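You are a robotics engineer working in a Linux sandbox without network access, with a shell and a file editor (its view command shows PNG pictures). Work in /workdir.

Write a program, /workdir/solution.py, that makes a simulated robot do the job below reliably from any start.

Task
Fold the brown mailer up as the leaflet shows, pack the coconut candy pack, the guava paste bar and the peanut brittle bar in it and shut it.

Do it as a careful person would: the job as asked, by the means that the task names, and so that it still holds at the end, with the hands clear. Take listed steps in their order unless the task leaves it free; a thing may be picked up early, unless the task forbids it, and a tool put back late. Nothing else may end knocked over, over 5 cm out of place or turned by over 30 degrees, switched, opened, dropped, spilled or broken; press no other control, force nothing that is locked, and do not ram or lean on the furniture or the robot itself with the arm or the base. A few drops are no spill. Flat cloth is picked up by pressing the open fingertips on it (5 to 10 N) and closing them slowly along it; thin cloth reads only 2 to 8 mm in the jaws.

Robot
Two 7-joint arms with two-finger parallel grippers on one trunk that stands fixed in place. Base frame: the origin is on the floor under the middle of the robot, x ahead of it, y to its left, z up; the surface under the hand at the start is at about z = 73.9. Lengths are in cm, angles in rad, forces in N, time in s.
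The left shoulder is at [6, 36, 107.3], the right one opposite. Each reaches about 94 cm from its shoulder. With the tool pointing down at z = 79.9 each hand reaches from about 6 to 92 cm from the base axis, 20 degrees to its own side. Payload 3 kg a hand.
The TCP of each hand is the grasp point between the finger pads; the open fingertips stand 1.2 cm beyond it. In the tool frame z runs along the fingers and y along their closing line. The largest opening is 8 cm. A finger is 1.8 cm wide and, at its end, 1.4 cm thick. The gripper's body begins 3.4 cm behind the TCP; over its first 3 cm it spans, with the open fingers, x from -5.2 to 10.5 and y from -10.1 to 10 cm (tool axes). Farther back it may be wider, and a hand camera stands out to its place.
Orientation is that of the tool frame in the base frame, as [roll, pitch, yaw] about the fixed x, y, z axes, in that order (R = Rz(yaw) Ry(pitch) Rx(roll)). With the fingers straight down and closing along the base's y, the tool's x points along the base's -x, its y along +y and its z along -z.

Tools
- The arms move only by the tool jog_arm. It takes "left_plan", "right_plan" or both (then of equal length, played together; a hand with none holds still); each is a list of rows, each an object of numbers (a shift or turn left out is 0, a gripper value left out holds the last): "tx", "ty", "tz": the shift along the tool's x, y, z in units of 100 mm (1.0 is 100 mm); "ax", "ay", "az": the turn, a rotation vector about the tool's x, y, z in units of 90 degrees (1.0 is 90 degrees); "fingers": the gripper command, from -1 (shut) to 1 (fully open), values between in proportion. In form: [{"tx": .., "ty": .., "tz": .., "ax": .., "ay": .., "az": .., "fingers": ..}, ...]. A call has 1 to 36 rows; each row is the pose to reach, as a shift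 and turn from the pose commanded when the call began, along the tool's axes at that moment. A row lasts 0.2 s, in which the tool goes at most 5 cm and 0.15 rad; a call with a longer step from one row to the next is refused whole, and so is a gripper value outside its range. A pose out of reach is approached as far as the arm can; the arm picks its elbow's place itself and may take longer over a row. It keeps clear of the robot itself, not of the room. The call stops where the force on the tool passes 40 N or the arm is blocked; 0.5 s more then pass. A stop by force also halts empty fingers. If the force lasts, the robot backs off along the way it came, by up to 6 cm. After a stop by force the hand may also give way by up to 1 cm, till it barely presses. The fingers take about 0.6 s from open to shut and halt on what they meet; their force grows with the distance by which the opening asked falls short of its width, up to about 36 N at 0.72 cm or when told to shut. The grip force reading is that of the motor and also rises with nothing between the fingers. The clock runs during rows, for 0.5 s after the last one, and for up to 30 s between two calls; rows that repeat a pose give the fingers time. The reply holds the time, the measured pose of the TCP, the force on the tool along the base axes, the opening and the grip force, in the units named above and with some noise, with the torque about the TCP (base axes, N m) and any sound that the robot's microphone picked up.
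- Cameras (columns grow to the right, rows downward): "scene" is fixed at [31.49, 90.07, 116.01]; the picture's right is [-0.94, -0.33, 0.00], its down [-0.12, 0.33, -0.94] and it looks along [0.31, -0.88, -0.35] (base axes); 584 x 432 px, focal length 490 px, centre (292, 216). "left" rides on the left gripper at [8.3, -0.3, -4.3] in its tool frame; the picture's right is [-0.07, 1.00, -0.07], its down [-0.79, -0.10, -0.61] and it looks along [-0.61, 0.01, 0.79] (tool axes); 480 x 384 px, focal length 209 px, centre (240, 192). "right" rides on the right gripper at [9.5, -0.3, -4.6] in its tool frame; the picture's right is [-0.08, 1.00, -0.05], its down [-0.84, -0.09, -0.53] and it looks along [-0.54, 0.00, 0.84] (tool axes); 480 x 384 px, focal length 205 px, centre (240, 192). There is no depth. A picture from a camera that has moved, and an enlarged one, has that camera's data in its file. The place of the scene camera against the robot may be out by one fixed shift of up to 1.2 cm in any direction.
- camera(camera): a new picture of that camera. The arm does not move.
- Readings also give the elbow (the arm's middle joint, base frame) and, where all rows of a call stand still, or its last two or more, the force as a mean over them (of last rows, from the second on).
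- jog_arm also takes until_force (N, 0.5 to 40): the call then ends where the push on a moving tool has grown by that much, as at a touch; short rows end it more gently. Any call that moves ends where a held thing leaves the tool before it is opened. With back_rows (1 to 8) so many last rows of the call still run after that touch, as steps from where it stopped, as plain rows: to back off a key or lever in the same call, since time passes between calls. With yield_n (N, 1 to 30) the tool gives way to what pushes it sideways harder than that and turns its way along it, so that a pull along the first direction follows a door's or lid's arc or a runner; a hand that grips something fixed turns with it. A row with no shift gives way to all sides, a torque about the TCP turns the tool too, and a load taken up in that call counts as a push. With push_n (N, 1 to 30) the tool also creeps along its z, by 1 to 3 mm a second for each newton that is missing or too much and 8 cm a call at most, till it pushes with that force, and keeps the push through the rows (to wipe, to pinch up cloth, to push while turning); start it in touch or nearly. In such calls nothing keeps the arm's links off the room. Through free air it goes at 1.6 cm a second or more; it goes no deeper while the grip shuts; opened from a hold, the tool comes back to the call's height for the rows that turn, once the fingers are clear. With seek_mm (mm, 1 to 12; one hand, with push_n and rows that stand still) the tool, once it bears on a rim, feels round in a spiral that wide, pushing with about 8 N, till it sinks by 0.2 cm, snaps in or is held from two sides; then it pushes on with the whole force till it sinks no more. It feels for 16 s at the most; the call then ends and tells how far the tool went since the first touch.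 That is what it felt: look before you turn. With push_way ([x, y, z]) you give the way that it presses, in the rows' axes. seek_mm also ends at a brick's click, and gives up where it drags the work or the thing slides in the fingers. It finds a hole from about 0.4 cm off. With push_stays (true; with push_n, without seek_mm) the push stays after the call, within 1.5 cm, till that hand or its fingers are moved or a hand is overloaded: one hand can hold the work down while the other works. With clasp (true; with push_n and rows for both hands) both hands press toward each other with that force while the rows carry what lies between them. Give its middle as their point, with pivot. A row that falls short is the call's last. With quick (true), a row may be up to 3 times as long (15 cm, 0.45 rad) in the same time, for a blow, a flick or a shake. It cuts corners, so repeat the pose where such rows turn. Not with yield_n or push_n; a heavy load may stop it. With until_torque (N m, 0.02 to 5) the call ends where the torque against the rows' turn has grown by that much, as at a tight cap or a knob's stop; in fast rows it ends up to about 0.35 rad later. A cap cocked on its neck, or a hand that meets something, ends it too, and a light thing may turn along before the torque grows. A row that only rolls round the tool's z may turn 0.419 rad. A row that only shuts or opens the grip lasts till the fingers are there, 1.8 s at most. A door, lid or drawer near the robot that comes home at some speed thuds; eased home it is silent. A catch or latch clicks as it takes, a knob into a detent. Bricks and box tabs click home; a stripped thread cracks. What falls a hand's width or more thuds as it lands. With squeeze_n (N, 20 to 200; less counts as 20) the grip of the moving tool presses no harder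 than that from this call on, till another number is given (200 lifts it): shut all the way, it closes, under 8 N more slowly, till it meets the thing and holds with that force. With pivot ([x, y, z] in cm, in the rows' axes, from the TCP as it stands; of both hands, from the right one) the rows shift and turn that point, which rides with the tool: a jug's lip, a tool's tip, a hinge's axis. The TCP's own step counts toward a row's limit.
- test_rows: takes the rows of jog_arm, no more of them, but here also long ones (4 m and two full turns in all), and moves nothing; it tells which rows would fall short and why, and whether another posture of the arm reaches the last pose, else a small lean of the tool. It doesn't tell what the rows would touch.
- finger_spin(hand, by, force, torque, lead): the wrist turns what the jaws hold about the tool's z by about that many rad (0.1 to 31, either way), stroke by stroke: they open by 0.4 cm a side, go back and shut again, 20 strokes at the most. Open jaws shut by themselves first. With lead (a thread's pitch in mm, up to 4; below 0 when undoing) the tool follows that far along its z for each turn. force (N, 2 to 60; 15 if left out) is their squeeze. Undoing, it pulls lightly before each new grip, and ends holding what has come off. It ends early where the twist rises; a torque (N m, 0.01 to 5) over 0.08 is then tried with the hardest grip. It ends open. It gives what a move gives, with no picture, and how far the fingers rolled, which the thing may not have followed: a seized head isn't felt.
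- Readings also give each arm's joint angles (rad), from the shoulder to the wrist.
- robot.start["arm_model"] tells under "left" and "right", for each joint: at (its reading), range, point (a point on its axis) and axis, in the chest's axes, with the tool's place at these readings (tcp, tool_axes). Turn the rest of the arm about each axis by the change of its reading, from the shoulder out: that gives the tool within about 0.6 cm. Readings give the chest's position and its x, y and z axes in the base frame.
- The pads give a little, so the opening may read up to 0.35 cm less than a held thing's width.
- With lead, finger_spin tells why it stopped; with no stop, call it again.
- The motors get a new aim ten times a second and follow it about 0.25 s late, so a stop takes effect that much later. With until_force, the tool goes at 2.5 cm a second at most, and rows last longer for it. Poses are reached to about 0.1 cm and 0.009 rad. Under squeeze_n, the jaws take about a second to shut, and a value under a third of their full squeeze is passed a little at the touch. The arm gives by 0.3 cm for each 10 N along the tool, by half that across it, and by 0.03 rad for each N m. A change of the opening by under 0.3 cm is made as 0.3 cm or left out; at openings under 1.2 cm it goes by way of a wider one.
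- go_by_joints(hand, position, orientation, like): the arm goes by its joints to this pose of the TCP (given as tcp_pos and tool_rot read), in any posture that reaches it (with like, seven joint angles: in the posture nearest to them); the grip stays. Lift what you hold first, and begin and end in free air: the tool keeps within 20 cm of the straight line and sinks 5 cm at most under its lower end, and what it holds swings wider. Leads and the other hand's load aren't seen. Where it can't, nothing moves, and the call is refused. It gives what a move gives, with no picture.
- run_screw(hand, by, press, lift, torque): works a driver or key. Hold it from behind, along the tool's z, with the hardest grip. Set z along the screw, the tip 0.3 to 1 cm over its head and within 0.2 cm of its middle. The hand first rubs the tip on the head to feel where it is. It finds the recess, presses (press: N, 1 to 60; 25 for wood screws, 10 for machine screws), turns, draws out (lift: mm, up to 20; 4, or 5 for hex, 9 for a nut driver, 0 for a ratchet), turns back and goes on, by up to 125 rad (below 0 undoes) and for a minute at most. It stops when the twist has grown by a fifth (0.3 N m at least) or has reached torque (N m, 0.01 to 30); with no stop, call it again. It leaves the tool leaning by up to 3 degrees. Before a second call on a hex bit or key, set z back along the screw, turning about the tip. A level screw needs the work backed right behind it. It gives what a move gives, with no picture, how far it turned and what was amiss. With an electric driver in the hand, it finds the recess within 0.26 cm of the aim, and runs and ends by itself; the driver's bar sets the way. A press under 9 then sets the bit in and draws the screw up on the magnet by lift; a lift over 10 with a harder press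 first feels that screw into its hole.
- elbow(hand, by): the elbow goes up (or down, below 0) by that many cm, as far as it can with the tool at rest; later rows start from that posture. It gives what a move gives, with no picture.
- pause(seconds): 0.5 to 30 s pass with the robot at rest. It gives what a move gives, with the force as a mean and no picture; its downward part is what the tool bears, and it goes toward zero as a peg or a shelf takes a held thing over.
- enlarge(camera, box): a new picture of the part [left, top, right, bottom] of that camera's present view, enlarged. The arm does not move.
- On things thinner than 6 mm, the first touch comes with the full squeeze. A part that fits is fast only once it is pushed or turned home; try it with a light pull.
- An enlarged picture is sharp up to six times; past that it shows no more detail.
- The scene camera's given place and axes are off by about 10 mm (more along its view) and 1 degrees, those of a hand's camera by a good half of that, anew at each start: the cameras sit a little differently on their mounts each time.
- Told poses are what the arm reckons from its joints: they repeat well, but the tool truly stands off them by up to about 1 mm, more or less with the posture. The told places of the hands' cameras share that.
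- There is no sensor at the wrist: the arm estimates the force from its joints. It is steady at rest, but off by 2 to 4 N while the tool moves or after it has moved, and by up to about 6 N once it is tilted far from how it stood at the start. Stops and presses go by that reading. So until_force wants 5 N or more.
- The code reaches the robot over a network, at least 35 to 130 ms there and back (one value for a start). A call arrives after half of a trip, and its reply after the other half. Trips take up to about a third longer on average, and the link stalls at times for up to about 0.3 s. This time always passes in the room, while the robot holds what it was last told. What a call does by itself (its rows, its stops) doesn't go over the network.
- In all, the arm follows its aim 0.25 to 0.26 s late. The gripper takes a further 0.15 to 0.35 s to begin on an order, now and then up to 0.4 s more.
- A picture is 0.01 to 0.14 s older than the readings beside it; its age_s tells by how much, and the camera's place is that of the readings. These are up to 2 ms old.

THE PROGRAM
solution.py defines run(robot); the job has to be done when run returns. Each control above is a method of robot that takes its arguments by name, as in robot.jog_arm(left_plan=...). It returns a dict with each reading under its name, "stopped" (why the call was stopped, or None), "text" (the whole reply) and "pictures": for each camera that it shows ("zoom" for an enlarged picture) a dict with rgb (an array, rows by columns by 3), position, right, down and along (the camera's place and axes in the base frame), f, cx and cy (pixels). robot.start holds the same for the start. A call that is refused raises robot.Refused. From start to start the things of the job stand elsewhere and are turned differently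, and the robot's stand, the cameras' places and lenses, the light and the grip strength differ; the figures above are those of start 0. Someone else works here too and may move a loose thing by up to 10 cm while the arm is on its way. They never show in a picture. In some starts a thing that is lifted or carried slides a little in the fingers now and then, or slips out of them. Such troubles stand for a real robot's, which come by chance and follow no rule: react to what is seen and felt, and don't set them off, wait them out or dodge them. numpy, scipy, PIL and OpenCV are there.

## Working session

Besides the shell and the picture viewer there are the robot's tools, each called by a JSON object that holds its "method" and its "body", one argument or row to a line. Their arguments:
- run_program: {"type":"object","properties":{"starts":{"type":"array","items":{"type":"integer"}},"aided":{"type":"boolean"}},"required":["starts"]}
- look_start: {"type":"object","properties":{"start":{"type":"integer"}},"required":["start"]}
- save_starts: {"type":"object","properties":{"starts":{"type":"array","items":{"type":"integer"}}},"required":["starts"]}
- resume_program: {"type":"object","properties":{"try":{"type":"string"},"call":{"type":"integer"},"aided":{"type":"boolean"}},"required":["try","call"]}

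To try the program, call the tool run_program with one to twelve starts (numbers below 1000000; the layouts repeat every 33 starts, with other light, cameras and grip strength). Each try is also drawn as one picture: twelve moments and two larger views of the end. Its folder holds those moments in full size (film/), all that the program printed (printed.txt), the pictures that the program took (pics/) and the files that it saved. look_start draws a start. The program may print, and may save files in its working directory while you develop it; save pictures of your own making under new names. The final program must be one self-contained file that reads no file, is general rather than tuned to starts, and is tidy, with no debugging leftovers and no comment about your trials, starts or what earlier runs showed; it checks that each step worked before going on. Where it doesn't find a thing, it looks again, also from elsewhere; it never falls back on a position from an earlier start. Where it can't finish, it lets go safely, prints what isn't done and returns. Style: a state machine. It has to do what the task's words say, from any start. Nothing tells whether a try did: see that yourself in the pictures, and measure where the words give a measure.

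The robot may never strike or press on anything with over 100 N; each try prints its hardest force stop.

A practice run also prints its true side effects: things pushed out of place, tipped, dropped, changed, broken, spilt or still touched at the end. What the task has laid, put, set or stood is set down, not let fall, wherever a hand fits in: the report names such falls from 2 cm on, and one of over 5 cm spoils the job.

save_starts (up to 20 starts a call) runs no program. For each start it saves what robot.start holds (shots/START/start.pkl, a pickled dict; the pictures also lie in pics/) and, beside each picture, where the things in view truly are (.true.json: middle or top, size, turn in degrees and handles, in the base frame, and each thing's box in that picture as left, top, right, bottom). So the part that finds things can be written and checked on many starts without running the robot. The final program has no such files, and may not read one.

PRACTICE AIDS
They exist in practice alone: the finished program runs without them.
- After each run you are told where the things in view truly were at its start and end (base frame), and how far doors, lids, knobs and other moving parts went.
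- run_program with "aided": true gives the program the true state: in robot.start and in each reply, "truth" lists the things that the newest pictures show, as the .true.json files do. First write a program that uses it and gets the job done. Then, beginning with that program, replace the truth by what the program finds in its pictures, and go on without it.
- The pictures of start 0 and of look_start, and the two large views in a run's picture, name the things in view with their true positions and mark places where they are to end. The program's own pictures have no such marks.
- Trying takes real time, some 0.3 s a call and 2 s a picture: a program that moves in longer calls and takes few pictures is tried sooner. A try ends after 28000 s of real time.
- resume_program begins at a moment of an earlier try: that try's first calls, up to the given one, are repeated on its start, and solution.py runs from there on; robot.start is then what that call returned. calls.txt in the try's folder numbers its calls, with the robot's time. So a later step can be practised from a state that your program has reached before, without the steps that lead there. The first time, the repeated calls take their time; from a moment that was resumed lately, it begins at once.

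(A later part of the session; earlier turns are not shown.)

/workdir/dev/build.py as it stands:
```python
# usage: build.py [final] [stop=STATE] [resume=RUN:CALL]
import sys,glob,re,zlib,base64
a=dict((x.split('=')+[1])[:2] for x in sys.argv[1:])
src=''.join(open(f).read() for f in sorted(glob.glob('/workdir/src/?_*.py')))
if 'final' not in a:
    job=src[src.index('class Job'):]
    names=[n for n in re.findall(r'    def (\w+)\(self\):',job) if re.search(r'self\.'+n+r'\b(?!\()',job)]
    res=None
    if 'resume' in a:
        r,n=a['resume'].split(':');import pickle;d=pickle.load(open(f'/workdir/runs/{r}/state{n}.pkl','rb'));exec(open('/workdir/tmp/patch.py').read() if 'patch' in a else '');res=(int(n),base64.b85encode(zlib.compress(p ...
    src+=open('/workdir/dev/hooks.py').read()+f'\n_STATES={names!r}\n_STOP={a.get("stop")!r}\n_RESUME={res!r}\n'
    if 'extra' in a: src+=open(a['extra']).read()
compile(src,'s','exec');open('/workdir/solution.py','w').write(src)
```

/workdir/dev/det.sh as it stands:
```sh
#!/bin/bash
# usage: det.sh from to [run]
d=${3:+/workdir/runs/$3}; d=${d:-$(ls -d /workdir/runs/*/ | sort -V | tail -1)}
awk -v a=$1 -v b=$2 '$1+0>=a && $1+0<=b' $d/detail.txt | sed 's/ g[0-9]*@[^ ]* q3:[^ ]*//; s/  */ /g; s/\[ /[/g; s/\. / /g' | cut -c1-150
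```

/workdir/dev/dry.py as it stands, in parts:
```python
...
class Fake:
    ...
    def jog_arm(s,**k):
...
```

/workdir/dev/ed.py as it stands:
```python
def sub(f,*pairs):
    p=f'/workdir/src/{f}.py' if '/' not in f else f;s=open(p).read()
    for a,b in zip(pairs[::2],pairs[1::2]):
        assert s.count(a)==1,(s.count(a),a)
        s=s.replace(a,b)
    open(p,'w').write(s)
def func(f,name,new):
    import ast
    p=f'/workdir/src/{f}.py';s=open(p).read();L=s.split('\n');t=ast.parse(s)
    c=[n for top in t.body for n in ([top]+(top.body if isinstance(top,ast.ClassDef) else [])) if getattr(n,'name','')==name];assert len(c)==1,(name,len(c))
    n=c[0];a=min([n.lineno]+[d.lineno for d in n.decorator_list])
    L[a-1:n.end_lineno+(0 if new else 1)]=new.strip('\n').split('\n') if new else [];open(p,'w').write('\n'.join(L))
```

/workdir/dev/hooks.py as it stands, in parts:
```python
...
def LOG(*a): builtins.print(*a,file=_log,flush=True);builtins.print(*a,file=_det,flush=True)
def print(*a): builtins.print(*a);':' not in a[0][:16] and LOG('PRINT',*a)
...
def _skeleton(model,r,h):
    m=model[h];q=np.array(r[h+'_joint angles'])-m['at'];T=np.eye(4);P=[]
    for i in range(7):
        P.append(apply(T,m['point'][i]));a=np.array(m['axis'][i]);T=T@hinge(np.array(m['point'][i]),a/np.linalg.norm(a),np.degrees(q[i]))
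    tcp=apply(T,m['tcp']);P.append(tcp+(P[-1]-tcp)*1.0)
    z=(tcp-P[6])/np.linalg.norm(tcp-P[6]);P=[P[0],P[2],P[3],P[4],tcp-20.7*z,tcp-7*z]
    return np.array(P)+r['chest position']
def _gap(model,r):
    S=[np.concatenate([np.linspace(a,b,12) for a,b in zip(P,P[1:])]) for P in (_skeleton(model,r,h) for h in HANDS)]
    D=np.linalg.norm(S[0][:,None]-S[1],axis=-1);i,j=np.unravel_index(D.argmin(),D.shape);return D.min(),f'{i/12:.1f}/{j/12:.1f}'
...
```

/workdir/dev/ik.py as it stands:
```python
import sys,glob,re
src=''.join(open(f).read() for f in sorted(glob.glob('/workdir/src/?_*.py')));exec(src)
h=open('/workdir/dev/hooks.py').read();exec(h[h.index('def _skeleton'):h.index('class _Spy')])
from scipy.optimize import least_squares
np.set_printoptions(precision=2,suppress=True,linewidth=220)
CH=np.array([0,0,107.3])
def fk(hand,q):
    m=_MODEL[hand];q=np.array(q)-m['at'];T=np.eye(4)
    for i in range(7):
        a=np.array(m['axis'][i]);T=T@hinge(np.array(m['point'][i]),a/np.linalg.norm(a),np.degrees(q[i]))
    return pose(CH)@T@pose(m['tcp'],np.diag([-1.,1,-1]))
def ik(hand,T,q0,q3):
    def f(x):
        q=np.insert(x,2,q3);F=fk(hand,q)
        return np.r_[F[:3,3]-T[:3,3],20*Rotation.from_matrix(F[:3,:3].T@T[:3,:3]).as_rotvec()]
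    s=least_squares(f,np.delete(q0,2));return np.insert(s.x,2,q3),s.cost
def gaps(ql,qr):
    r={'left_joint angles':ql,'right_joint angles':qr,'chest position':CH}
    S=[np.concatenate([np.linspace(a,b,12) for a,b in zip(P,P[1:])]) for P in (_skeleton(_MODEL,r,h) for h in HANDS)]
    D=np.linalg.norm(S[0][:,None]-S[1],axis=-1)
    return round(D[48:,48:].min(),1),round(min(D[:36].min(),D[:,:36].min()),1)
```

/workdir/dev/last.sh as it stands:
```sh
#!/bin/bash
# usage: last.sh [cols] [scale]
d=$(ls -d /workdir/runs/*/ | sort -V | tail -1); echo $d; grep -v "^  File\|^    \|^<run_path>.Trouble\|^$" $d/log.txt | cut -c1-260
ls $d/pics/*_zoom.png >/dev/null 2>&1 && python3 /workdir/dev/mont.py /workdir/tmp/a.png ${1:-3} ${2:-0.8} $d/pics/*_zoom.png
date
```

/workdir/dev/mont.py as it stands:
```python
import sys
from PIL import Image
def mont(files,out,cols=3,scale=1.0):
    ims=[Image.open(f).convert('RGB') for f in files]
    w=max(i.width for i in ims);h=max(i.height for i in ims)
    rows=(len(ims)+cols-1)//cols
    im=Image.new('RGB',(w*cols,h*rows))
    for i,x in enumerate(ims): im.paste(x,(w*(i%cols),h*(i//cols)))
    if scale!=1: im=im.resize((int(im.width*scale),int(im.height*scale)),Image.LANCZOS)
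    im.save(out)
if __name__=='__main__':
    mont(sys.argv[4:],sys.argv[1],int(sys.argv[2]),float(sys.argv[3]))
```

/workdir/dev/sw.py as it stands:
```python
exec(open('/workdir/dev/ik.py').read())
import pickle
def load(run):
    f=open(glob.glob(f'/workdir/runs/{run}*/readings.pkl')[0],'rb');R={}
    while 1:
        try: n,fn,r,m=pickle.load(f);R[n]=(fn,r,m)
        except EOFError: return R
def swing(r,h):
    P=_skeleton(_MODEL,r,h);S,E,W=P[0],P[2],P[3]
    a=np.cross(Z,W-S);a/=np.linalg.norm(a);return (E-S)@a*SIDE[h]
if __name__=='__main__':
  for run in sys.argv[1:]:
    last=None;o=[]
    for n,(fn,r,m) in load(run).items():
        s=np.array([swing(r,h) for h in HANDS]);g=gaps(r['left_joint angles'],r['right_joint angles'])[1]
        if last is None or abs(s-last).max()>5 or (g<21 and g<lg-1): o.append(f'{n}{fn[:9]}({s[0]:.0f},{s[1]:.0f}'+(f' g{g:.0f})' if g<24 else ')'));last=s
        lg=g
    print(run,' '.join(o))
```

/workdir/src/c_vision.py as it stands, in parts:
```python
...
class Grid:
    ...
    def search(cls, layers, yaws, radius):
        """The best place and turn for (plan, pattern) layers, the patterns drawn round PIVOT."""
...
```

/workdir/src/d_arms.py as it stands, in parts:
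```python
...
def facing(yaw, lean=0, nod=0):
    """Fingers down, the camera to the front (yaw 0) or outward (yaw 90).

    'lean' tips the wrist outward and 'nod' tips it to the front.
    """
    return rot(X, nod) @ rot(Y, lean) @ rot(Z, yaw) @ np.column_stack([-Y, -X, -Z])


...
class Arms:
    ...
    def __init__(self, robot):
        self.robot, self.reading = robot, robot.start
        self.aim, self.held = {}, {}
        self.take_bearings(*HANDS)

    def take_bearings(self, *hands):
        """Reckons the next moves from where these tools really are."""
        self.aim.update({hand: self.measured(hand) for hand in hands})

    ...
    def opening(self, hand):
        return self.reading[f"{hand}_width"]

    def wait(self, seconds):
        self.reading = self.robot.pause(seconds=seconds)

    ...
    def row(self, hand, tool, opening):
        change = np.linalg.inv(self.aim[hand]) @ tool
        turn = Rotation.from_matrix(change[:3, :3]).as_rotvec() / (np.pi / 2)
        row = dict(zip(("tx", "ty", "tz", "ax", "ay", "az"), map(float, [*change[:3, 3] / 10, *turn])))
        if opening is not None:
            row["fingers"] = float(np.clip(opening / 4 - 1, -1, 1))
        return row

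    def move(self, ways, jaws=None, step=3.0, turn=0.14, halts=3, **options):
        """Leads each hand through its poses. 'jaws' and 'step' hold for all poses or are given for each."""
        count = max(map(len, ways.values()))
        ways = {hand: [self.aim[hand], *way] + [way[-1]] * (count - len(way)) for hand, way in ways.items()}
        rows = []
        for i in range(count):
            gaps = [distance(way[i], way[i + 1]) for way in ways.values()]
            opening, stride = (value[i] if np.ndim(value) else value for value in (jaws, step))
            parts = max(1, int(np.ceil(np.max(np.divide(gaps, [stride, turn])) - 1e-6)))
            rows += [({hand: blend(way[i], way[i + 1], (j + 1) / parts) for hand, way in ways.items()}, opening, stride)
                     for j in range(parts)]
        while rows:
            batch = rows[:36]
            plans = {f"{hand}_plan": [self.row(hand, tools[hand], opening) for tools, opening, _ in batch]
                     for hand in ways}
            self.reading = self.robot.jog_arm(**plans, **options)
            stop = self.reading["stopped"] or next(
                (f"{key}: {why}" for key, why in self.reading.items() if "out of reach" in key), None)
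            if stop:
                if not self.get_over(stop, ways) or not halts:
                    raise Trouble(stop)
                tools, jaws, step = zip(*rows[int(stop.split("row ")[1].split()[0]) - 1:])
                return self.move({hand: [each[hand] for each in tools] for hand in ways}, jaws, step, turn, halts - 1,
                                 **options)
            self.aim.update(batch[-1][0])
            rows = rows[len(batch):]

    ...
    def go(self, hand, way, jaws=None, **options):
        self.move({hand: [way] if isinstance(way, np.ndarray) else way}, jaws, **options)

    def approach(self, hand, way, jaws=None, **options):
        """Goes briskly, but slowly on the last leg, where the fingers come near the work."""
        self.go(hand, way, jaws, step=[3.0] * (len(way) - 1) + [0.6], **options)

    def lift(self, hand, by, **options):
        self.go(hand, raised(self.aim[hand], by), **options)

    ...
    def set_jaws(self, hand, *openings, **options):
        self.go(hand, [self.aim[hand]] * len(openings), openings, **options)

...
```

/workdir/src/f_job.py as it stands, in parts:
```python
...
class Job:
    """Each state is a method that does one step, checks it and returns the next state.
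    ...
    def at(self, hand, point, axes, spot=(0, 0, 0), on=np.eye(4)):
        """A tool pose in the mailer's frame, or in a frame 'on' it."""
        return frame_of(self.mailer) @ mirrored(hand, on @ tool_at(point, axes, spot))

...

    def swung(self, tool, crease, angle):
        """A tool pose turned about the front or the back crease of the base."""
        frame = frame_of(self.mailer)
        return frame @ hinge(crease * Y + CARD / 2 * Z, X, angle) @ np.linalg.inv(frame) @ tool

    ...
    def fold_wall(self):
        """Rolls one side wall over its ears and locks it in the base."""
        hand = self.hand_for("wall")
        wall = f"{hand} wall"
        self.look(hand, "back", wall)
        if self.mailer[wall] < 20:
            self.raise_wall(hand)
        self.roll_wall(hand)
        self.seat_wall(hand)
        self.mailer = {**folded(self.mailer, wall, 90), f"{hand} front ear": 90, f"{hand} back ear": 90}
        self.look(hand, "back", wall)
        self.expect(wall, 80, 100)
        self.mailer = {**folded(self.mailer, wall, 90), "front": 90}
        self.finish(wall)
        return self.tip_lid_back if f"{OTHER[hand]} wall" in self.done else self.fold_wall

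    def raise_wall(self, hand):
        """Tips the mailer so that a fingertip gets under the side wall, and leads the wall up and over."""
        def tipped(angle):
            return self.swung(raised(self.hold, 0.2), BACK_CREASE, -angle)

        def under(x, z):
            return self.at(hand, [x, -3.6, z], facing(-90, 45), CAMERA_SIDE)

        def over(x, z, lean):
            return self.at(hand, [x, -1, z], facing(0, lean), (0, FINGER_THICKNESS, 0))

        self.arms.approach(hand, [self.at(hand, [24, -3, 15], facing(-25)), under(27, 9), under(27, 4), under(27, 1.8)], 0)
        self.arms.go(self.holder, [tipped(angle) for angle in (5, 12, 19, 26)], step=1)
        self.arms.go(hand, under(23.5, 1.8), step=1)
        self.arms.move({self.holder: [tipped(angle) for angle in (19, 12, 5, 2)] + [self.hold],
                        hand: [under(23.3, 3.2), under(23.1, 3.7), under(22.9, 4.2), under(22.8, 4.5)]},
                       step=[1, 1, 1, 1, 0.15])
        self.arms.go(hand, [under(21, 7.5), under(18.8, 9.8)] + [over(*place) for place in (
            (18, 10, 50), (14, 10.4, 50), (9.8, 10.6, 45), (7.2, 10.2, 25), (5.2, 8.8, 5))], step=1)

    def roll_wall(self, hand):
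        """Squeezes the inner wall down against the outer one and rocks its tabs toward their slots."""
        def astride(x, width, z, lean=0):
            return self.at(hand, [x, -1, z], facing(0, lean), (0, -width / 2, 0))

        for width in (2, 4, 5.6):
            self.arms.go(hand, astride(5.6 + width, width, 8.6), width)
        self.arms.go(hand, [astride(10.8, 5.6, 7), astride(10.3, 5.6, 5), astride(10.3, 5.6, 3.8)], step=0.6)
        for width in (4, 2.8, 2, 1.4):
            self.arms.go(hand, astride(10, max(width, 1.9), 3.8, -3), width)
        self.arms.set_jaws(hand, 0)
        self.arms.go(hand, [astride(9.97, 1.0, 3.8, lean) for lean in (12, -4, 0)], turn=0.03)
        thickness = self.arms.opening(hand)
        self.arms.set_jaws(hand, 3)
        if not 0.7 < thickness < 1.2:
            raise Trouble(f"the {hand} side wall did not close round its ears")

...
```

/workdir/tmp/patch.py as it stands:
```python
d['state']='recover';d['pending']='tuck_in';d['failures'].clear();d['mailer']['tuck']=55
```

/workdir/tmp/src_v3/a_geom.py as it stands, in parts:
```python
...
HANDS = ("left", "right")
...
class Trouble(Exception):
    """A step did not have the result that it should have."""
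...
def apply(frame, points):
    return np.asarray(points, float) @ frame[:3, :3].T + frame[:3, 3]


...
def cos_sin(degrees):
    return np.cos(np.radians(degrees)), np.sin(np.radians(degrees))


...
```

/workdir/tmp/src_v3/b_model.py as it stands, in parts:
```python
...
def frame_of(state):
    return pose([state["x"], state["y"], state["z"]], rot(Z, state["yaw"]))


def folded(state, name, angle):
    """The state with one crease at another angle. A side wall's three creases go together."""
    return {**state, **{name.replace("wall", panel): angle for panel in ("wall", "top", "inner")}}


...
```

{"method": "resume_program", "body": {
  "try": "101_start62",
  "call": 200,
  "aided": true
}}

```text
start 62: the program ran to its end; ended at 468 s after 9 calls; force stops 0; side effects: sweets box front is still touched; sweets box right roll is still touched; picture: runs/102_start62/film.png
truly, at the start (base frame, cm): brown mailer middle [54.1, -3.7, 75.0], turned 22.0 degrees; coconut candy pack middle [51.2, -33.4, 75.7]; brown mailer inside top [54.0, -3.4, 75.1], turned 22.0 degrees; guava paste bar middle [50.8, -43.3, 75.7], turned 84.0 degrees; peanut brittle bar middle [39.0, 43.9, 75.6], turned 153.0 degrees; brown mailer right back ear middle [61.7, 9.4, 75.0], turned to 0.0 degrees (shut 90.0, open 0.0); brown mailer right lid wing middle [57.7, 17.8, 75.0], turned to 0.0 degrees (shut 90.0, open 0.0); brown mailer right wall top middle [70.5, 3.0, 75.0], turned to 0.0 degrees (shut 90.0, open 0.0); brown mailer right outer wall middle [66.7, 1.5, 75.0], turned to -0.0 degrees (shut 90.0, open 0.0); brown mailer right inner wall middle [74.2, 4.6, 75.0], turned to 0.0 degrees (shut 90.0, open 0.0); brown mailer back wall middle [50.5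, 5.0, 75.0], turned to -0.0 degrees (shut 90.0, open 0.0); brown mailer lid middle [47.0, 13.5, 75.0], turned to -0.0 degrees (shut 90.0, open 0.0); brown mailer right front ear middle [68.8, -7.7, 75.0], turned to -0.0 degrees (shut 90.0, open 0.0); leaflet middle [84.2, 33.2, 88.1], turned -96.0 degrees; brown mailer tuck flap middle [43.6, 21.7, 75.0], turned to -0.0 degrees (shut 90.0, open 0.0); brown mailer left front ear middle [46.6, -16.9, 75.0], turned to -0.0 degrees (shut 90.0, open 0.0)
truly, at the end (base frame, cm): brown mailer middle [44.2, -2.0, 75.0], turned -90.0 degrees; coconut candy pack middle [63.9, -36.6, 75.7]; guava paste bar middle [51.0, -46.0, 75.7], turned 81.0 degrees; peanut brittle bar middle [39.0, 43.9, 75.6], turned 153.0 degrees; brown mailer right inner wall middle [44.2, -11.1, 78.9], turned to 97.9 degrees (shut 90.0, open 0.0); brown mailer right outer wall middle [44.2, -11.9, 78.8], turned to 89.7 degrees (shut 90.0, open 0.0); brown mailer right front ear middle [41.0, -11.5, 78.7], turned to 89.5 degrees (shut 90.0, open 0.0); brown mailer right wall top middle [44.2, -11.5, 82.6], turned to 81.5 degrees (shut 90.0, open 0.0); brown mailer right back ear middle [47.4, -11.5, 78.7], turned to 89.5 degrees (shut 90.0, open 0.0); brown mailer left front ear middle [41.2, 7.6, 78.7], turned to 87.0 degrees (shut 90.0, open 0.0); brown mailer front wall middle [38.6, -2.0, 78.8], turned to 89.3 degrees (shut 90.0, open 0.0); brown mailer left back ear middle [47.6, 7.4, 78.7], turned to 90.3 degrees (shut 90.0, open 0.0); brown mailer left outer wall middle [44.3, 11.6, 75.1], turned to 0.3 degrees (shut 90.0, open 0.0); brown mailer right lid wing middle [50.3, -13.6, 87.9], turned to 0.6 degrees (shut 90.0, open 0.0); brown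 mailer back wall middle [50.0, -2.0, 78.8], turned to 88.1 degrees (shut 90.0, open 0.0); brown mailer left wall top middle [44.4, 15.7, 75.1], turned to 1.1 degrees (shut 90.0, open 0.0)
truly, parts that move: brown mailer right back ear turns from 90 (shut) to 0 (open) degrees: 0 at the start, -70.7 to 154 on the way, 89.5 at the end; brown mailer right lid wing turns from 90 (shut) to 0 (open) degrees: 0 at the start, 0 to 0.6 on the way, 0.6 at the end; brown mailer right wall top turns from 90 (shut) to 0 (open) degrees: 0 at the start, -0.1 to 89.3 on the way, 81.5 at the end; brown mailer right outer wall turns from 90 (shut) to 0 (open) degrees: -0 at the start, -2 to 90.4 on the way, 89.7 at the end; brown mailer right inner wall turns from 90 (shut) to 0 (open) degrees: 0 at the start, 0 to 110.9 on the way, 97.9 at the end; brown mailer back wall turns from 90 (shut) to 0 (open) degrees: -0 at the start, -0 to 160.1 on the way, 88.1 at the end; brown mailer lid turns from 90 (shut) to 0 (open) degrees: -0 at the start, -0.4 to 3.3 on the way, -0.1 at the end; brown mailer right front ear turns from 90 (shut) to 0 (open) degrees: -0 at the start, -0 to 149.3 on the way, 89.5 at the end
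Not done: left wall, right wall, coconut candy pack, guava paste bar, peanut brittle bar, left wing, right wing, lid.
```

```bash
cd /workdir && bash dev/det.sh 187 220; grep heard runs/102*/log.txt
```

```text
188 _fw lF[-2 -1 -2] R[9.1 -0.9 3.8]F[3 -1 6]w1.68 BW=84 FW=89 LBE=90 LFE=87 RBE=91 RFE=92 RIW=94 ROW=90 RWT=76 [-0.06 -0.08 -0.0 0.2 t1]
189 _fw lF[-4 -2 2] R[9.1 -0.9 3.8]F[4 1 1]w1.54 RIW=99 RWT=73 [-0.10 -0.02 -0.0 0.5]
190 _fw lF[-2 -1 -1] R[9.5 -1 3.8]F[1 -1 5]w0.93 RFE=90 RIW=111 RWT=69 [-0.04 -0.08 -0.0 0.2]
191 _fw lF[-2 -1 -2] R[9.5 -1 3.8]F[2 -3 10]w0.93 [-0.04 -0.06 -0.0 0.0]
192 _fw lF[-2 -1 -2] R[9.5 -1 3.8]F[3 -5 18]w0.93 [-0.04 -0.02 -0.0 0.0]
193 _fw lF[-3 -1 -1] R[9.4 -1 3.6]F[4 -6 25]w0.96 RIW=100 RWT=80 [-0.04 -0.02 -0.0 0.0]
194 _fw lF[-1 0 -2] R[9.4 -0.9 3.5]F[2 -5 27]w0.96 BW=86 [-0.06 -0.00 -0.0 0.2]
195 _fw lF[-2 0 -2] R[9.4 -0.9 3.2]F[5 -6 30]w0.96 [-0.06 -0.00 -0.0 0.2]
196 _fw lF[0 -1 0] R[9.5 -0.9 3.3]F[0 -2 1]w3.04 BW=88 RIW=98 [-0.00 -0.10 -0.0 0.3]
   ! 193 _fw {'heard': 'click, click'}
```

```bash
cd /workdir && cat > tmp/e.py <<'EOF'
exec(open('/workdir/dev/ed.py').read())
sub('d_arms','''        self.aim, self.held = {}, {}
''','''        self.aim, self.held, self.clicks = {}, {}, 0
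''','''            self.reading = self.robot.jog_arm(**plans, **options)
''','''            self.reading = self.robot.jog_arm(**plans, **options)
            self.clicks += (self.reading.get("heard") or "").count("click")
''')
sub('f_job','''        if self.mailer[wall] < 20:
            self.raise_wall(hand)
''','''        if self.mailer[wall] < 38:
            self.raise_wall(hand)
        else:
            self.bring_wall_back(hand, self.mailer[wall])
''','''(7.2, 10.2, 25), (5.2, 8.8, 5))], step=1)
''','''(7.2, 10.2, 25), (5.2, 8.8, 5))], step=1)
        for width in (2, 4, 5.6):
            self.arms.go(hand, self.on_wall(hand, 5.6 + width, 8.6, width), width)

    def bring_wall_back(self, hand, rest):
        """Stands up a side wall that has sprung half open again."""
        def astride(angle, length=6.5, gap=1.3):
            c, s = cos_sin(angle)
            return self.on_wall(hand, 9.82 + length * c + gap * s, length * s - gap * c, 6.6, min(45, 105 - angle))

        self.arms.approach(hand, [self.at(hand, [20, -2, 17], facing(0)), astride(rest, 12), astride(rest)], 6.6)
        self.arms.go(hand, [astride(angle, gap=0.4) for angle in np.linspace(rest, 90, 6)], step=0.8)
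''','''    def swung(self''','''    def on_wall(self, hand, x, z, opening, lean=0):
        """Astride a side wall, with the outer fingertip at x and z."""
        return self.at(hand, [x, -1, z], facing(0, lean), (0, -opening / 2, 0))

    def swung(self''')
func('f_job','roll_wall','''
    def roll_wall(self, hand):
        """Squeezes the inner wall against the outer one, then rocks and bears down till its tabs click."""
        self.arms.go(hand, [self.on_wall(hand, x, z, 5.6) for x, z in ((10.8, 6.8), (10.3, 5), (10.3, 3.8))], step=0.6)
        for width in (4, 2.8, 2, 1.4):
            self.arms.go(hand, self.on_wall(hand, 10, 3.8, max(width, 1.9), -3), width)
        clicks = self.arms.clicks
        self.arms.set_jaws(hand, 0)
        if not 0.7 < self.arms.opening(hand) < 1.2:
            raise Trouble(f"the {hand} side wall did not close round its ears")
        for z in (3.8, 3.4, 3.1, 2.9):
            if self.arms.clicks < clicks + 2:
                with contextlib.suppress(Trouble):
                    self.arms.go(hand, [self.on_wall(hand, 9.97, z, 1, lean) for lean in (10, -4, 0)], step=0.2, turn=0.03)
        self.arms.set_jaws(hand, 3)
''')
EOF
python3 tmp/e.py
cat > tmp/x3.py <<'EOF'

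_fw0=Job.fold_wall
def _fw(self):
    hand='right';A=self.arms
    if not self.failures and 'right wall' not in self.done:
        A.take_bearings(hand);A.go(hand, self.on_wall(hand,10,3.8,1.9,-3),1.4);A.set_jaws(hand,0);A.wait(6);A.set_jaws(hand,3);A.lift(hand,9,step=1);self.mailer=folded(self.mailer,'right wall',90)
        raise Trouble('test')
    return _fw0(self)
Job.fold_wall=_fw
EOF
python3 dev/build.py resume=101_start62:187 extra=tmp/x3.py
```

```text
(no output)
```

{"method": "resume_program", "body": {
  "try": "101_start62",
  "call": 200,
  "aided": true
}}

```text
start 62: the program ran to its end; ended at 543 s after 38 calls; force stops 0; side effects: none; picture: runs/103_start62/film.png
truly, at the start (base frame, cm): brown mailer middle [54.1, -3.7, 75.0], turned 22.0 degrees; coconut candy pack middle [51.2, -33.4, 75.7]; brown mailer inside top [54.0, -3.4, 75.1], turned 22.0 degrees; guava paste bar middle [50.8, -43.3, 75.7], turned 84.0 degrees; peanut brittle bar middle [39.0, 43.9, 75.6], turned 153.0 degrees; brown mailer right back ear middle [61.7, 9.4, 75.0], turned to 0.0 degrees (shut 90.0, open 0.0); brown mailer right lid wing middle [57.7, 17.8, 75.0], turned to 0.0 degrees (shut 90.0, open 0.0); brown mailer right wall top middle [70.5, 3.0, 75.0], turned to 0.0 degrees (shut 90.0, open 0.0); brown mailer right outer wall middle [66.7, 1.5, 75.0], turned to -0.0 degrees (shut 90.0, open 0.0); brown mailer right inner wall middle [74.2, 4.6, 75.0], turned to 0.0 degrees (shut 90.0, open 0.0); brown mailer back wall middle [50.5, 5.0, 75.0], turned to -0.0 degrees (shut 90.0, open 0.0); brown mailer lid middle [47.0, 13.5, 75.0], turned to -0.0 degrees (shut 90.0, open 0.0); brown mailer right front ear middle [68.8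, -7.7, 75.0], turned to -0.0 degrees (shut 90.0, open 0.0); leaflet middle [84.2, 33.2, 88.1], turned -96.0 degrees; brown mailer tuck flap middle [43.6, 21.7, 75.0], turned to -0.0 degrees (shut 90.0, open 0.0); brown mailer left front ear middle [46.6, -16.9, 75.0], turned to -0.0 degrees (shut 90.0, open 0.0)
truly, at the end (base frame, cm): brown mailer middle [46.3, -2.3, 75.0], turned -95.0 degrees; coconut candy pack middle [63.9, -36.6, 75.7]; brown mailer inside top [46.7, -2.4, 75.1], turned -95.0 degrees; guava paste bar middle [51.0, -46.0, 75.7], turned 81.0 degrees; peanut brittle bar middle [39.0, 43.9, 75.6], turned 153.0 degrees; brown mailer right lid wing middle [51.8, -14.4, 87.9], turned to 0.6 degrees (shut 90.0, open 0.0); brown mailer tuck flap middle [53.6, -3.0, 96.8], turned to 0.0 degrees (shut 90.0, open 0.0); brown mailer left front ear middle [41.4, 7.8, 79.4], turned to 87.0 degrees (shut 90.0, open 0.0); brown mailer left lid wing middle [54.0, 8.5, 87.9], turned to 0.4 degrees (shut 90.0, open 0.0); brown mailer lid middle [52.9, -3.0, 87.9], turned to -0.0 degrees (shut 90.0, open 0.0); brown mailer right inner wall middle [45.3, -13.2, 82.5], turned to 63.7 degrees (shut 90.0, open 0.0); brown mailer front wall middle [38.4, -1.6, 77.9], turned to 52.4 degrees (shut 90.0, open 0.0); brown mailer right wall top middle [44.9, -16.8, 81.1], turned to 48.5 degrees (shut 90.0, open 0.0); brown mailer left back ear middle [50.6, 6.8, 78.8], turned to 90.2 degrees (shut 90.0, open 0.0); brown mailer right front ear middle [39.6, -11.4, 79.4], turned to 86.5 degrees (shut 90.0, open 0.0); brown mailer left outer wall middle [47.6, 11.2, 75.0], turned to 0.0 degrees (shut 90.0, open 0.0)
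truly, parts that move: brown mailer right back ear turns from 90 (shut) to 0 (open) degrees: 0 at the start, 0 to 90.6 on the way, 88.8 at the end; brown mailer right lid wing turns from 90 (shut) to 0 (open) degrees: 0 at the start, 0 to 0.6 on the way, 0.6 at the end; brown mailer right wall top turns from 90 (shut) to 0 (open) degrees: 0 at the start, 0 to 86.2 on the way, 48.5 at the end; brown mailer right outer wall turns from 90 (shut) to 0 (open) degrees: -0 at the start, -0 to 90.4 on the way, 50.7 at the end; brown mailer right inner wall turns from 90 (shut) to 0 (open) degrees: 0 at the start, 0 to 112 on the way, 63.7 at the end; brown mailer back wall turns from 90 (shut) to 0 (open) degrees: -0 at the start, -0 to 84.9 on the way, 84.9 at the end; brown mailer lid turns from 90 (shut) to 0 (open) degrees: -0 at the start, -0.1 to -0 on the way, -0 at the end; brown mailer right front ear turns from 90 (shut) to 0 (open) degrees: -0 at the start, -0 to 92 on the way, 86.5 at the end
fold_wall: test
fold_wall: right hand out of reach, approached as far as the arm can: row 12 (row 12: the arm would meet the other arm; short by 0.5 cm and 0.052 rad)
fold_wall: right hand out of reach, approached as far as the arm can: row 11 (row 11: the arm would meet the other arm; short by 0.6 cm and 0.07 rad)
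fold_wall: right hand out of reach, approached as far as the arm can: row 11 (row 11: the arm would meet the other arm; short by 0.6 cm and 0.07 rad)
Not done: left wall, right wall, coconut candy pack, guava paste bar, peanut brittle bar, left wing, right wing, lid.
```

```bash
cd /workdir && bash dev/brief.sh 1; bash dev/det.sh 189 220 | cut -c1-120;  grep heard runs/103*/log.txt
```

```text
== /workdir/runs/103_start62/
fold_wall#187 
   TROUBLE 192 _fw test FW=89 LBE=90 LFE=87 RBE=87 RFE=86 RIW=64 ROW=51 RWT=49
 recover#192 fold_wall#196 (b83 rw51) 
   ! 200 bring_wall_back {'right hand out of reach, approached as far as the arm can': 'row 12 (row 12: the arm would meet the other arm; short by 0.5 cm and 0.052 rad)'}
   TROUBLE 200 _fw>fold_wall>bring_wall_back>go right hand out of reach, approached as far as the arm can: row 12 (row 12: the arm would meet the other arm; short by 0.5 cm and 0.052 rad) RBE=89 RFE=89 ROW=86
 recover#200 fold_wall#206 (b84 rw51) 
   ! 210 bring_wall_back {'right hand out of reach, approached as far as the arm can': 'row 11 (row 11: the arm would meet the other arm; short by 0.6 cm and 0.07 rad)'}
   TROUBLE 210 _fw>fold_wall>bring_wall_back>go right hand out of reach, approached as far as the arm can: row 11 (row 11: the arm would meet the other arm; short by 0.6 cm and 0.07 rad) RFE=89 ROW=80
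 recover#210 fold_wall#214 (b83 rw51) 
   ! 218 bring_wall_back {'right hand out of reach, approached as far as the arm can': 'row 11 (row 11: the arm would meet the other arm; short by 0.6 cm and 0.07 rad)'}
   TROUBLE 218 _fw>fold_wall>bring_wall_back>go right hand out of reach, approached as far as the arm can: row 11 (row 11: the arm would meet the other arm; short by 0.6 cm and 0.07 rad) RFE=89
 give_up#218 
work [ 44  -2 -90] [ 34.87  -3.5  -90.  ] left
 END#225 t543 real186
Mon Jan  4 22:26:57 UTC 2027
189 _fw lF[-8 -2 -2] R[9.3 -0.9 3.8]F[6 0 4]w0.93 RFE=90 RIW=112 RWT=68 [-0.27 -0.01 -0.0 0.2]
190 _fw lF[-7 -1 -3] rF[6 0 3] [-0.28 -0.00 -0.0 0.3]
191 _fw lF[1 0 0] R[9 -1 3.7]F[-1 -2 1]w3.04 RBE=89 RIW=93 ROW=89 RWT=67 [0.05 -0.07 -0.0 0.0 t1]
192 _fw lF[0 0 0] R[9 -1 12.7]F[-1 -2 -2]w3.02 RBE=87 RFE=86 RIW=64 ROW=51 RWT=49 [0.01 -0.08 -0.0 0.0 t1]
193 let_go lF[0 0 0] R[9 -1 12.7]F[-1 -2 -2]w4.52 [0.03 -0.06 -0.0 0.0 t1]
194 withdraw lF[0 0 0] R[8.6 -1 20.8]F[-1 -1 -2]w4.52 [0.03 -0.09 -0.0 0.0 t1]
195 recover lF[0 0 2] R[27.9 -3.1 24.1]F[-1 0 0]w4.52 [0.02 -0.08 -0.0 0.1 t1]
196 lower_base L[-6.8 -5.8 5.1]F[0 1 2]w0.29 rF[-1 0 1] [0.02 -0.09 -0.0 0.0 t1]
197 look lF[1 1 2] R[17.9 -3 21 ]F[0 0 2]w8.0 [0.02 -0.09 0.1 0.0 t1]
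199 bring_wall_back lF[0 -1 2] R[12.5 -1 6.7]F[0 2 0]w6.61 [0.07 -0.02 -0.0 0.0 t1]
200 bring_wall_back lF[0 0 1] R[7.4 -0.9 7.6]F[-2 0 0]w6.61 RBE=89 RFE=89 ROW=86 [0.03 -0.01 0.1 0.2 t1]
201 let_go lF[-1 0 1] R[7.4 -0.9 7.6]F[-3 1 1]w8.0 ROW=79 [0.05 0.01 -0.0 0.1 t1]
202 withdraw lF[1 1 1] R[9.3 -1 20.8]F[-1 1 -1]w8.0 [0.08 -0.00 -0.0 0.0 t1]
203 recover lF[0 0 1] R[9.3 -1 38 ]F[-1 1 -1]w8.0 RFE=86 [0.08 -0.02 -0.0 0.0 t1]
204 recover lF[0 1 0] rF[-2 0 1] [0.08 -0.02 -0.0 0.0 t1]
205 recover lF[0 1 0] R[27.9 -3 24 ]F[-1 0 1]w8.0 [0.08 -0.01 -0.0 0.0 t1]
206 lower_base L[-6.8 -5.7 5.1]F[1 0 0]w0.29 rF[-1 0 1] [0.08 -0.02 -0.0 0.0 t1]
207 look lF[1 1 -1] R[18 -3 21.]F[0 -1 0]w8.0 [0.08 -0.01 -0.0 0.0 t1]
209 bring_wall_back lF[1 0 0] R[12.5 -1.1 6.6]F[2 1 0]w6.61 ROW=51 [0.02 -0.06 -0.0 0.1 t1]
210 bring_wall_back lF[0 -1 -1] R[8 -1.1 7.7]F[1 1 0]w6.61 RFE=89 ROW=80 [-0.01 -0.05 -0.0 0.4 t1]
211 let_go lF[0 -1 -1] R[8 -1.1 7.7]F[1 1 0]w8.0 ROW=74 [-0.01 -0.05 -0.0 0.4 t1]
212 withdraw lF[1 -1 -1] R[10.3 -1 20.9]F[0 1 -1]w8.0 [0.02 -0.06 -0.0 0.1 t1]
213 recover lF[0 -1 0] R[27.9 -3.1 23.9]F[-2 0 0]w8.0 RFE=86 [0.01 -0.06 -0.0 0.1 t1]
214 lower_base L[-6.8 -5.8 5.1]F[1 -1 0]w0.29 rF[-3 -1 1] [0.01 -0.08 -0.0 0.1 t1]
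215 look lF[1 -1 0] R[17.9 -3.1 21 ]F[2 0 1]w8.0 [0.01 -0.06 0.1 0.1 t1]
217 bring_wall_back lF[0 -1 0] R[12.6 -0.9 6.6]F[-1 0 -1]w6.61 ROW=51 [0.14 -0.02 -0.0 -0.0 t1]
218 bring_wall_back lF[0 0 0] R[8.1 -1 7.7]F[0 0 0]w6.61 RFE=89 ROW=80 [0.09 -0.02 -0.0 0.1 t1]
219 let_go lF[0 0 -1] R[8.1 -1 7.7]F[0 0 0]w8.0 ROW=74 [0.11 -0.02 -0.0 0.3 t1]
220 withdraw lF[0 0 -1] R[10.5 -1 20.9]F[-1 1 -1]w8.0 [0.14 -0.02 -0.0 -0.0 t1]
```

```bash
cd /workdir && cat > tmp/t3.py <<'EOF'
__name__='x';exec(open('/workdir/dev/sw.py').read())
for run,ns in (('103',(197,199,200,209,210)),('101_start62',(146,154,167,175,176,191,192,193,196,201,203)),('098',(149,164,168,169,174,256))):
    R=load(run)
    for n in ns:
        fn,r,m=R[n];I=np.linalg.inv(frame_of(m));print(n,fn[:9],'%.1f %s'%_gap(_MODEL,r),gaps(r['left_joint angles'],r['right_joint angles'])[1],*[np.array(r[h+'_joint angles']).round(1) for h in HANDS],*[apply(I,_skeleton(_MODEL,r,h)[2:5]).round().astype(int).ravel() for h in HANDS])
EOF
python3 tmp/t3.py | sed 's/  */ /g'
```

```text
197 look 29.4 3.1/4.9 29.4 [-1.4 -0.5 2.2 2.5 1.4 0.5 -1.9] [ 0.1 -0.3 0.3 2.7 0.1 0.8 -0.7] [-18 -36 59 -9 -14 27 -12 -6 26] [ 32 -42 65 21 -11 43 18 -3 43]
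199 bring_wal 27.5 4.9/4.9 33.0 [-1.4 -0.5 2.2 2.5 1.4 0.5 -1.9] [ 0.1 0.2 0.2 2.6 1.6 0.7 -1.1] [-18 -36 59 -9 -14 27 -12 -6 26] [ 31 -23 61 22 -5 28 28 -1 22]
200 bring_wal 19.6 4.9/4.9 25.6 [-1.4 -0.5 2.2 2.5 1.4 0.5 -1.9] [-0.3 0.3 0.9 2.6 0.3 0.1 0.2] [-18 -36 59 -9 -14 27 -12 -6 26] [ 33 -22 61 16 -10 28 14 -1 28]
209 bring_wal 27.6 4.9/4.9 33.2 [-1.4 -0.5 2.2 2.5 1.4 0.5 -1.9] [ 0.6 0.2 -0.3 2.6 1.6 0.8 -1.1] [-18 -36 59 -9 -14 27 -12 -6 26] [ 28 -24 61 23 -5 28 28 -1 22]
210 bring_wal 20.7 4.9/4.9 22.9 [-1.4 -0.5 2.2 2.5 1.4 0.5 -1.9] [ 0.8 0.2 -0.2 2.6 1.2 0.4 -0.5] [-18 -36 59 -9 -14 27 -12 -6 26] [ 25 -27 62 13 -9 30 16 -1 28]
146 pinch_rim 16.5 4.9/4.9 21.3 [-1.1 -0.7 2. 2.5 1.1 0.7 -1.6] [ 2.3 -0.8 -2. 2.6 -1.4 0.5 -0. ] [-14 -41 55 -7 -14 27 -8 -6 27] [ 47 -15 52 21 -6 24 12 -6 26]
154 fold_fron 16.4 4.9/4.9 19.0 [-1.1 -1. 1.9 2.4 1.3 1. 0.3] [ 2.3 -0.8 -2. 2.6 -1.4 0.4 -0. ] [ -9 -45 48 -6 -12 27 -7 -3 27] [ 47 -15 52 21 -6 24 13 -6 26]
167 pinch_rim 18.0 4.9/4.9 23.0 [-1.4 -0.5 2.2 2.5 1.4 0.5 -1.9] [ 2.3 -0.8 -2. 2.6 -1.4 0.4 -0. ] [-18 -36 58 -10 -14 27 -13 -6 26] [ 47 -15 52 21 -6 24 13 -6 26]
175 fold_fron 16.3 4.9/4.9 19.8 [-1.4 -0.5 2.2 2.5 1.4 0.5 -1.9] [ 0.4 0.3 0.2 2.6 -0.2 0.3 1.2] [-18 -36 58 -9 -14 27 -12 -6 26] [ 26 -24 61 13 -9 27 7 -3 27]
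176 fold_fron 16.2 4.9/4.9 19.8 [-1.4 -0.5 2.2 2.5 1.4 0.5 -1.9] [ 0.4 0.3 0.2 2.6 -0.2 0.3 1.2] [-18 -36 58 -9 -14 27 -12 -6 26] [ 26 -24 61 13 -9 27 7 -3 27]
191 raise_wal 38.3 4.9/4.9 43.0 [-1.4 -0.5 2.2 2.5 1.4 0.5 -1.9] [-0.1 0.2 0.1 2.7 1.4 0.8 0.3] [-18 -36 59 -9 -14 27 -13 -6 26] [ 34 -22 61 33 -6 25 39 -4 19]
192 raise_wal 17.2 4.9/4.9 21.8 [-1.4 -0.5 2.2 2.5 1.4 0.5 -1.9] [-0. 0.2 0.6 2.6 -0.1 0.4 0.7] [-18 -36 59 -9 -14 27 -12 -6 26] [ 30 -25 62 14 -8 30 8 -1 31]
193 roll_wall 16.7 4.9/4.9 20.7 [-1.4 -0.5 2.2 2.5 1.4 0.5 -1.9] [-0.1 0.2 0.7 2.5 -0.3 0.5 0.9] [-18 -36 58 -9 -14 27 -12 -6 26] [ 30 -24 62 13 -7 31 7 -1 31]
196 roll_wall 17.0 4.9/4.8 21.3 [-1.4 -0.5 2.2 2.5 1.4 0.5 -1.9] [ 0. 0.4 0.5 2.5 -0.5 0.4 1. ] [-18 -36 58 -9 -14 27 -12 -6 26] [ 30 -20 59 15 -6 26 8 -1 26]
201 roll_wall 18.3 4.9/4.8 21.9 [-1.4 -0.5 2.2 2.5 1.4 0.5 -1.9] [ 0. 0.4 0.5 2.5 -0.6 0.4 1. ] [-18 -36 59 -10 -14 27 -13 -6 26] [ 30 -20 60 16 -6 26 8 -1 26]
203 roll_wall 19.0 4.9/4.8 23.0 [-1.4 -0.5 2.2 2.5 1.4 0.5 -1.9] [ 0. 0.3 0.5 2.5 -0.5 0.3 1. ] [-18 -36 59 -9 -14 27 -13 -6 26] [ 30 -21 60 17 -6 26 9 -1 26]
149 fold_fron 22.7 4.8/4.9 23.0 [ 0.6 0.5 0.4 2.3 -0.4 0.1 -0.2] [ 2.4 0.4 -2.1 2.9 0.7 0.6 -0. ] [-42 -12 57 -21 -7 24 -12 -6 26] [ 1 -37 63 9 -11 34 13 -3 34]
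164 raise_wal 17.4 4.9/4.9 21.5 [ 0.6 0.5 0.4 2.3 -0.4 0.1 -0.1] [ 0.8 -0. -0.5 2.8 0.2 0.3 -0. ] [-42 -12 57 -21 -7 24 -13 -6 26] [ 12 -30 64 8 -10 31 8 -1 31]
168 roll_wall 17.0 4.9/4.8 18.4 [ 0.6 0.5 0.4 2.3 -0.4 0.1 -0.1] [ 0.8 0.2 -0.4 2.8 0.4 0.2 -0.1] [-42 -12 57 -21 -7 24 -12 -6 26] [ 8 -25 62 6 -10 26 8 -1 26]
169 roll_wall 17.2 4.9/4.8 19.1 [ 0.6 0.5 0.4 2.3 -0.4 0.1 -0.1] [ 0.9 0.2 -0.5 2.8 0.3 0.2 -0. ] [-42 -12 57 -21 -7 24 -13 -6 26] [ 7 -25 62 7 -10 26 7 -1 26]
174 roll_wall 18.5 4.9/4.8 20.0 [ 0.6 0.5 0.4 2.3 -0.4 0.1 -0.1] [ 0.9 0.2 -0.5 2.8 0.2 0.2 -0. ] [-42 -12 57 -21 -7 24 -13 -6 26] [ 8 -25 62 8 -10 26 8 -1 26]
256 pinch_rim 17.8 4.9/4.9 19.9 [ 1.1 0.4 -0. 2.3 0.6 0.2 -0.9] [-0.3 0. 0.7 2.9 1. 0.3 -2.3] [-38 -20 58 -18 -13 25 -12 -6 26] [ 12 -27 64 7 -12 28 12 -6 26]
```

```bash
cd /workdir && cp tmp/x3.py tmp/x4.py && cat >> tmp/x4.py <<'EOF'
def _bb(self,hand,rest):
    A=self.arms
    A.go(hand,self.at(hand,[20,-2,17],facing(0)),6.6)
    def test(way,op):
        r=self.robot._r.test_rows(right_plan=[A.row(hand,T,op) for T in way]);return r['text']
    first=True
    for op in (6.6,2):
      for nod in (0,-8):
        for z in (7.6,10):
          o=[]
          for lean in (0,10,20,30):
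            xs=np.arange(14,2,-.5)
            t=test([self.at(hand,[x,-1,z],facing(0,lean,nod)) for x in xs],op)
            if first: LOG(t[:600]);first=False
            m=re.search(r'rows? (\d+)',t);o.append(float(xs[int(m[1])-1]) if m else None)
          LOG(op,nod,z,o)
    raise SystemError
import re
Job.bring_wall_back=_bb
EOF
python3 dev/build.py resume=101_start62:187 extra=tmp/x4.py
```

```text
(no output)
```

{"method": "resume_program", "body": {
  "try": "101_start62",
  "call": 200,
  "aided": true
}}

```text
start 62: the program ran to its end; ended at 483 s after 44 calls; force stops 0; side effects: sweets box front is still touched; picture: runs/104_start62/film.png
truly, at the start (base frame, cm): brown mailer middle [54.1, -3.7, 75.0], turned 22.0 degrees; coconut candy pack middle [51.2, -33.4, 75.7]; brown mailer inside top [54.0, -3.4, 75.1], turned 22.0 degrees; guava paste bar middle [50.8, -43.3, 75.7], turned 84.0 degrees; peanut brittle bar middle [39.0, 43.9, 75.6], turned 153.0 degrees; brown mailer right back ear middle [61.7, 9.4, 75.0], turned to 0.0 degrees (shut 90.0, open 0.0); brown mailer right lid wing middle [57.7, 17.8, 75.0], turned to 0.0 degrees (shut 90.0, open 0.0); brown mailer right wall top middle [70.5, 3.0, 75.0], turned to 0.0 degrees (shut 90.0, open 0.0); brown mailer right outer wall middle [66.7, 1.5, 75.0], turned to -0.0 degrees (shut 90.0, open 0.0); brown mailer right inner wall middle [74.2, 4.6, 75.0], turned to 0.0 degrees (shut 90.0, open 0.0); brown mailer back wall middle [50.5, 5.0, 75.0], turned to -0.0 degrees (shut 90.0, open 0.0); brown mailer lid middle [47.0, 13.5, 75.0], turned to -0.0 degrees (shut 90.0, open 0.0); brown mailer right front ear middle [68.8, -7.7, 75.0], turned to -0.0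 degrees (shut 90.0, open 0.0); leaflet middle [84.2, 33.2, 88.1], turned -96.0 degrees; brown mailer tuck flap middle [43.6, 21.7, 75.0], turned to -0.0 degrees (shut 90.0, open 0.0); brown mailer left front ear middle [46.6, -16.9, 75.0], turned to -0.0 degrees (shut 90.0, open 0.0)
truly, at the end (base frame, cm): brown mailer middle [44.3, -2.0, 75.0], turned -91.0 degrees; coconut candy pack middle [63.9, -36.6, 75.7]; guava paste bar middle [51.0, -46.0, 75.7], turned 81.0 degrees; peanut brittle bar middle [39.0, 43.9, 75.6], turned 153.0 degrees; brown mailer left front ear middle [41.2, 7.6, 78.7], turned to 87.0 degrees (shut 90.0, open 0.0); brown mailer front wall middle [38.6, -2.0, 78.8], turned to 88.7 degrees (shut 90.0, open 0.0); brown mailer left back ear middle [47.9, 7.4, 78.9], turned to 90.3 degrees (shut 90.0, open 0.0); brown mailer left outer wall middle [44.4, 11.6, 75.1], turned to 0.2 degrees (shut 90.0, open 0.0); brown mailer right wall top middle [44.2, -16.5, 81.2], turned to 49.2 degrees (shut 90.0, open 0.0); brown mailer right lid wing middle [51.2, -13.6, 87.8], turned to 0.6 degrees (shut 90.0, open 0.0); brown mailer left wall top middle [44.4, 15.7, 75.1], turned to 1.1 degrees (shut 90.0, open 0.0); brown mailer back wall middle [50.3, -2.1, 78.7], turned to 84.2 degrees (shut 90.0, open 0.0); brown mailer right inner wall middle [44.2, -12.9, 82.6], turned to 63.9 degrees (shut 90.0, open 0.0); brown mailer left lid wing middle [51.5, 9.4, 87.8], turned to 0.4 degrees (shut 90.0, open 0.0); brown mailer lid middle [51.4, -2.1, 87.9], turned to -0.1 degrees (shut 90.0, open 0.0); brown mailer left inner wall middle [44.5, 19.7, 75.2], turned to 0.3 degrees (shut 90.0, open 0.0)
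truly, parts that move: brown mailer right back ear turns from 90 (shut) to 0 (open) degrees: 0 at the start, 0 to 90.7 on the way, 86.9 at the end; brown mailer right lid wing turns from 90 (shut) to 0 (open) degrees: 0 at the start, 0 to 0.6 on the way, 0.6 at the end; brown mailer right wall top turns from 90 (shut) to 0 (open) degrees: 0 at the start, 0 to 86.2 on the way, 49.2 at the end; brown mailer right outer wall turns from 90 (shut) to 0 (open) degrees: -0 at the start, -0 to 90.4 on the way, 51.5 at the end; brown mailer right inner wall turns from 90 (shut) to 0 (open) degrees: 0 at the start, 0 to 111.3 on the way, 63.9 at the end; brown mailer back wall turns from 90 (shut) to 0 (open) degrees: -0 at the start, -0 to 84.2 on the way, 84.2 at the end; brown mailer lid turns from 90 (shut) to 0 (open) degrees: -0 at the start, -0.1 to -0 on the way, -0.1 at the end; brown mailer right front ear turns from 90 (shut) to 0 (open) degrees: -0 at the start, -0 to 91.9 on the way, 86.5 at the end
fold_wall: test
```

```bash
cd /workdir && bash dev/last.sh | tail -18 | cut -c1-500
```

```text
fold_wall #187 t0   
   TROUBLE 192 _fw test FW=89 LBE=90 LFE=87 RBE=87 RFE=86 RIW=64 ROW=52 RWT=49
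recover #192 t470  [0.03 -0.08 -0.0 0.0 t1] 
fold_wall #196 t477 BW=84 [0.02 -0.11 -0.0 -0.0 t1] 
   fit#198r 123 0.69 [0.02 -0.11 -0.0 -0.0 t1] -> [0.02 -0.09 -0.0 0.1 t1] back=83 r wall=51 |  
every row is in reach
6.6 0 7.6 [None, None, None, None]
6.6 0 10 [None, None, None, None]
6.6 -8 7.6 [None, None, None, None]
6.6 -8 10 [None, None, None, None]
2 0 7.6 [None, None, None, None]
2 0 10 [None, None, None, None]
2 -8 7.6 [None, None, None, None]
2 -8 10 [None, None, None, None]
SystemError
work [ 44  -2 -90] [ 34.87  -3.5  -90.  ] left
END #199 t480 real74  
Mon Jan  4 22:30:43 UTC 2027
```

```bash
cd /workdir && cp tmp/x3.py tmp/x4.py && cat >> tmp/x4.py <<'EOF'
def _bb(self,hand,rest):
    A=self.arms
    def astride(angle, length=6.5, gap=1.3,nod=0):
        c, s = cos_sin(angle)
        return self.at(hand,[9.82 + length * c + gap * s,-1, length * s - gap * c],facing(0,min(45, 105 - angle),nod),(0,-3.3,0))
    A.approach(hand, [self.at(hand, [20, -2, 17], facing(0)), astride(rest, 12), astride(rest)], 6.6)
    def test(way,op):
        r=self.robot._r.test_rows(right_plan=[A.row(hand,T,op) for T in way]);return r['text']
    for nod in (0,-4,-8,4):
        for n in (7,14): LOG(nod,n,test([astride(a,gap=.4,nod=nod) for a in np.linspace(rest,90,n)],6.6)[:150])
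    LOG(test([self.at(hand,[x,-1,10],facing(0)) for x in range(12,-8,-1)],6.6)[:150])
    for k in range(3):
        try: A.go(hand, [astride(angle, gap=0.4) for angle in np.linspace(rest, 90, 6)][5*(k>0):], step=0.8);break
        except Trouble: pass
    if k==2: A.go(hand,astride(90,gap=.4,nod=-8),step=.8)
Job.bring_wall_back=_bb
EOF
python3 dev/build.py resume=101_start62:187 extra=tmp/x4.py
```

```text
(no output)
```

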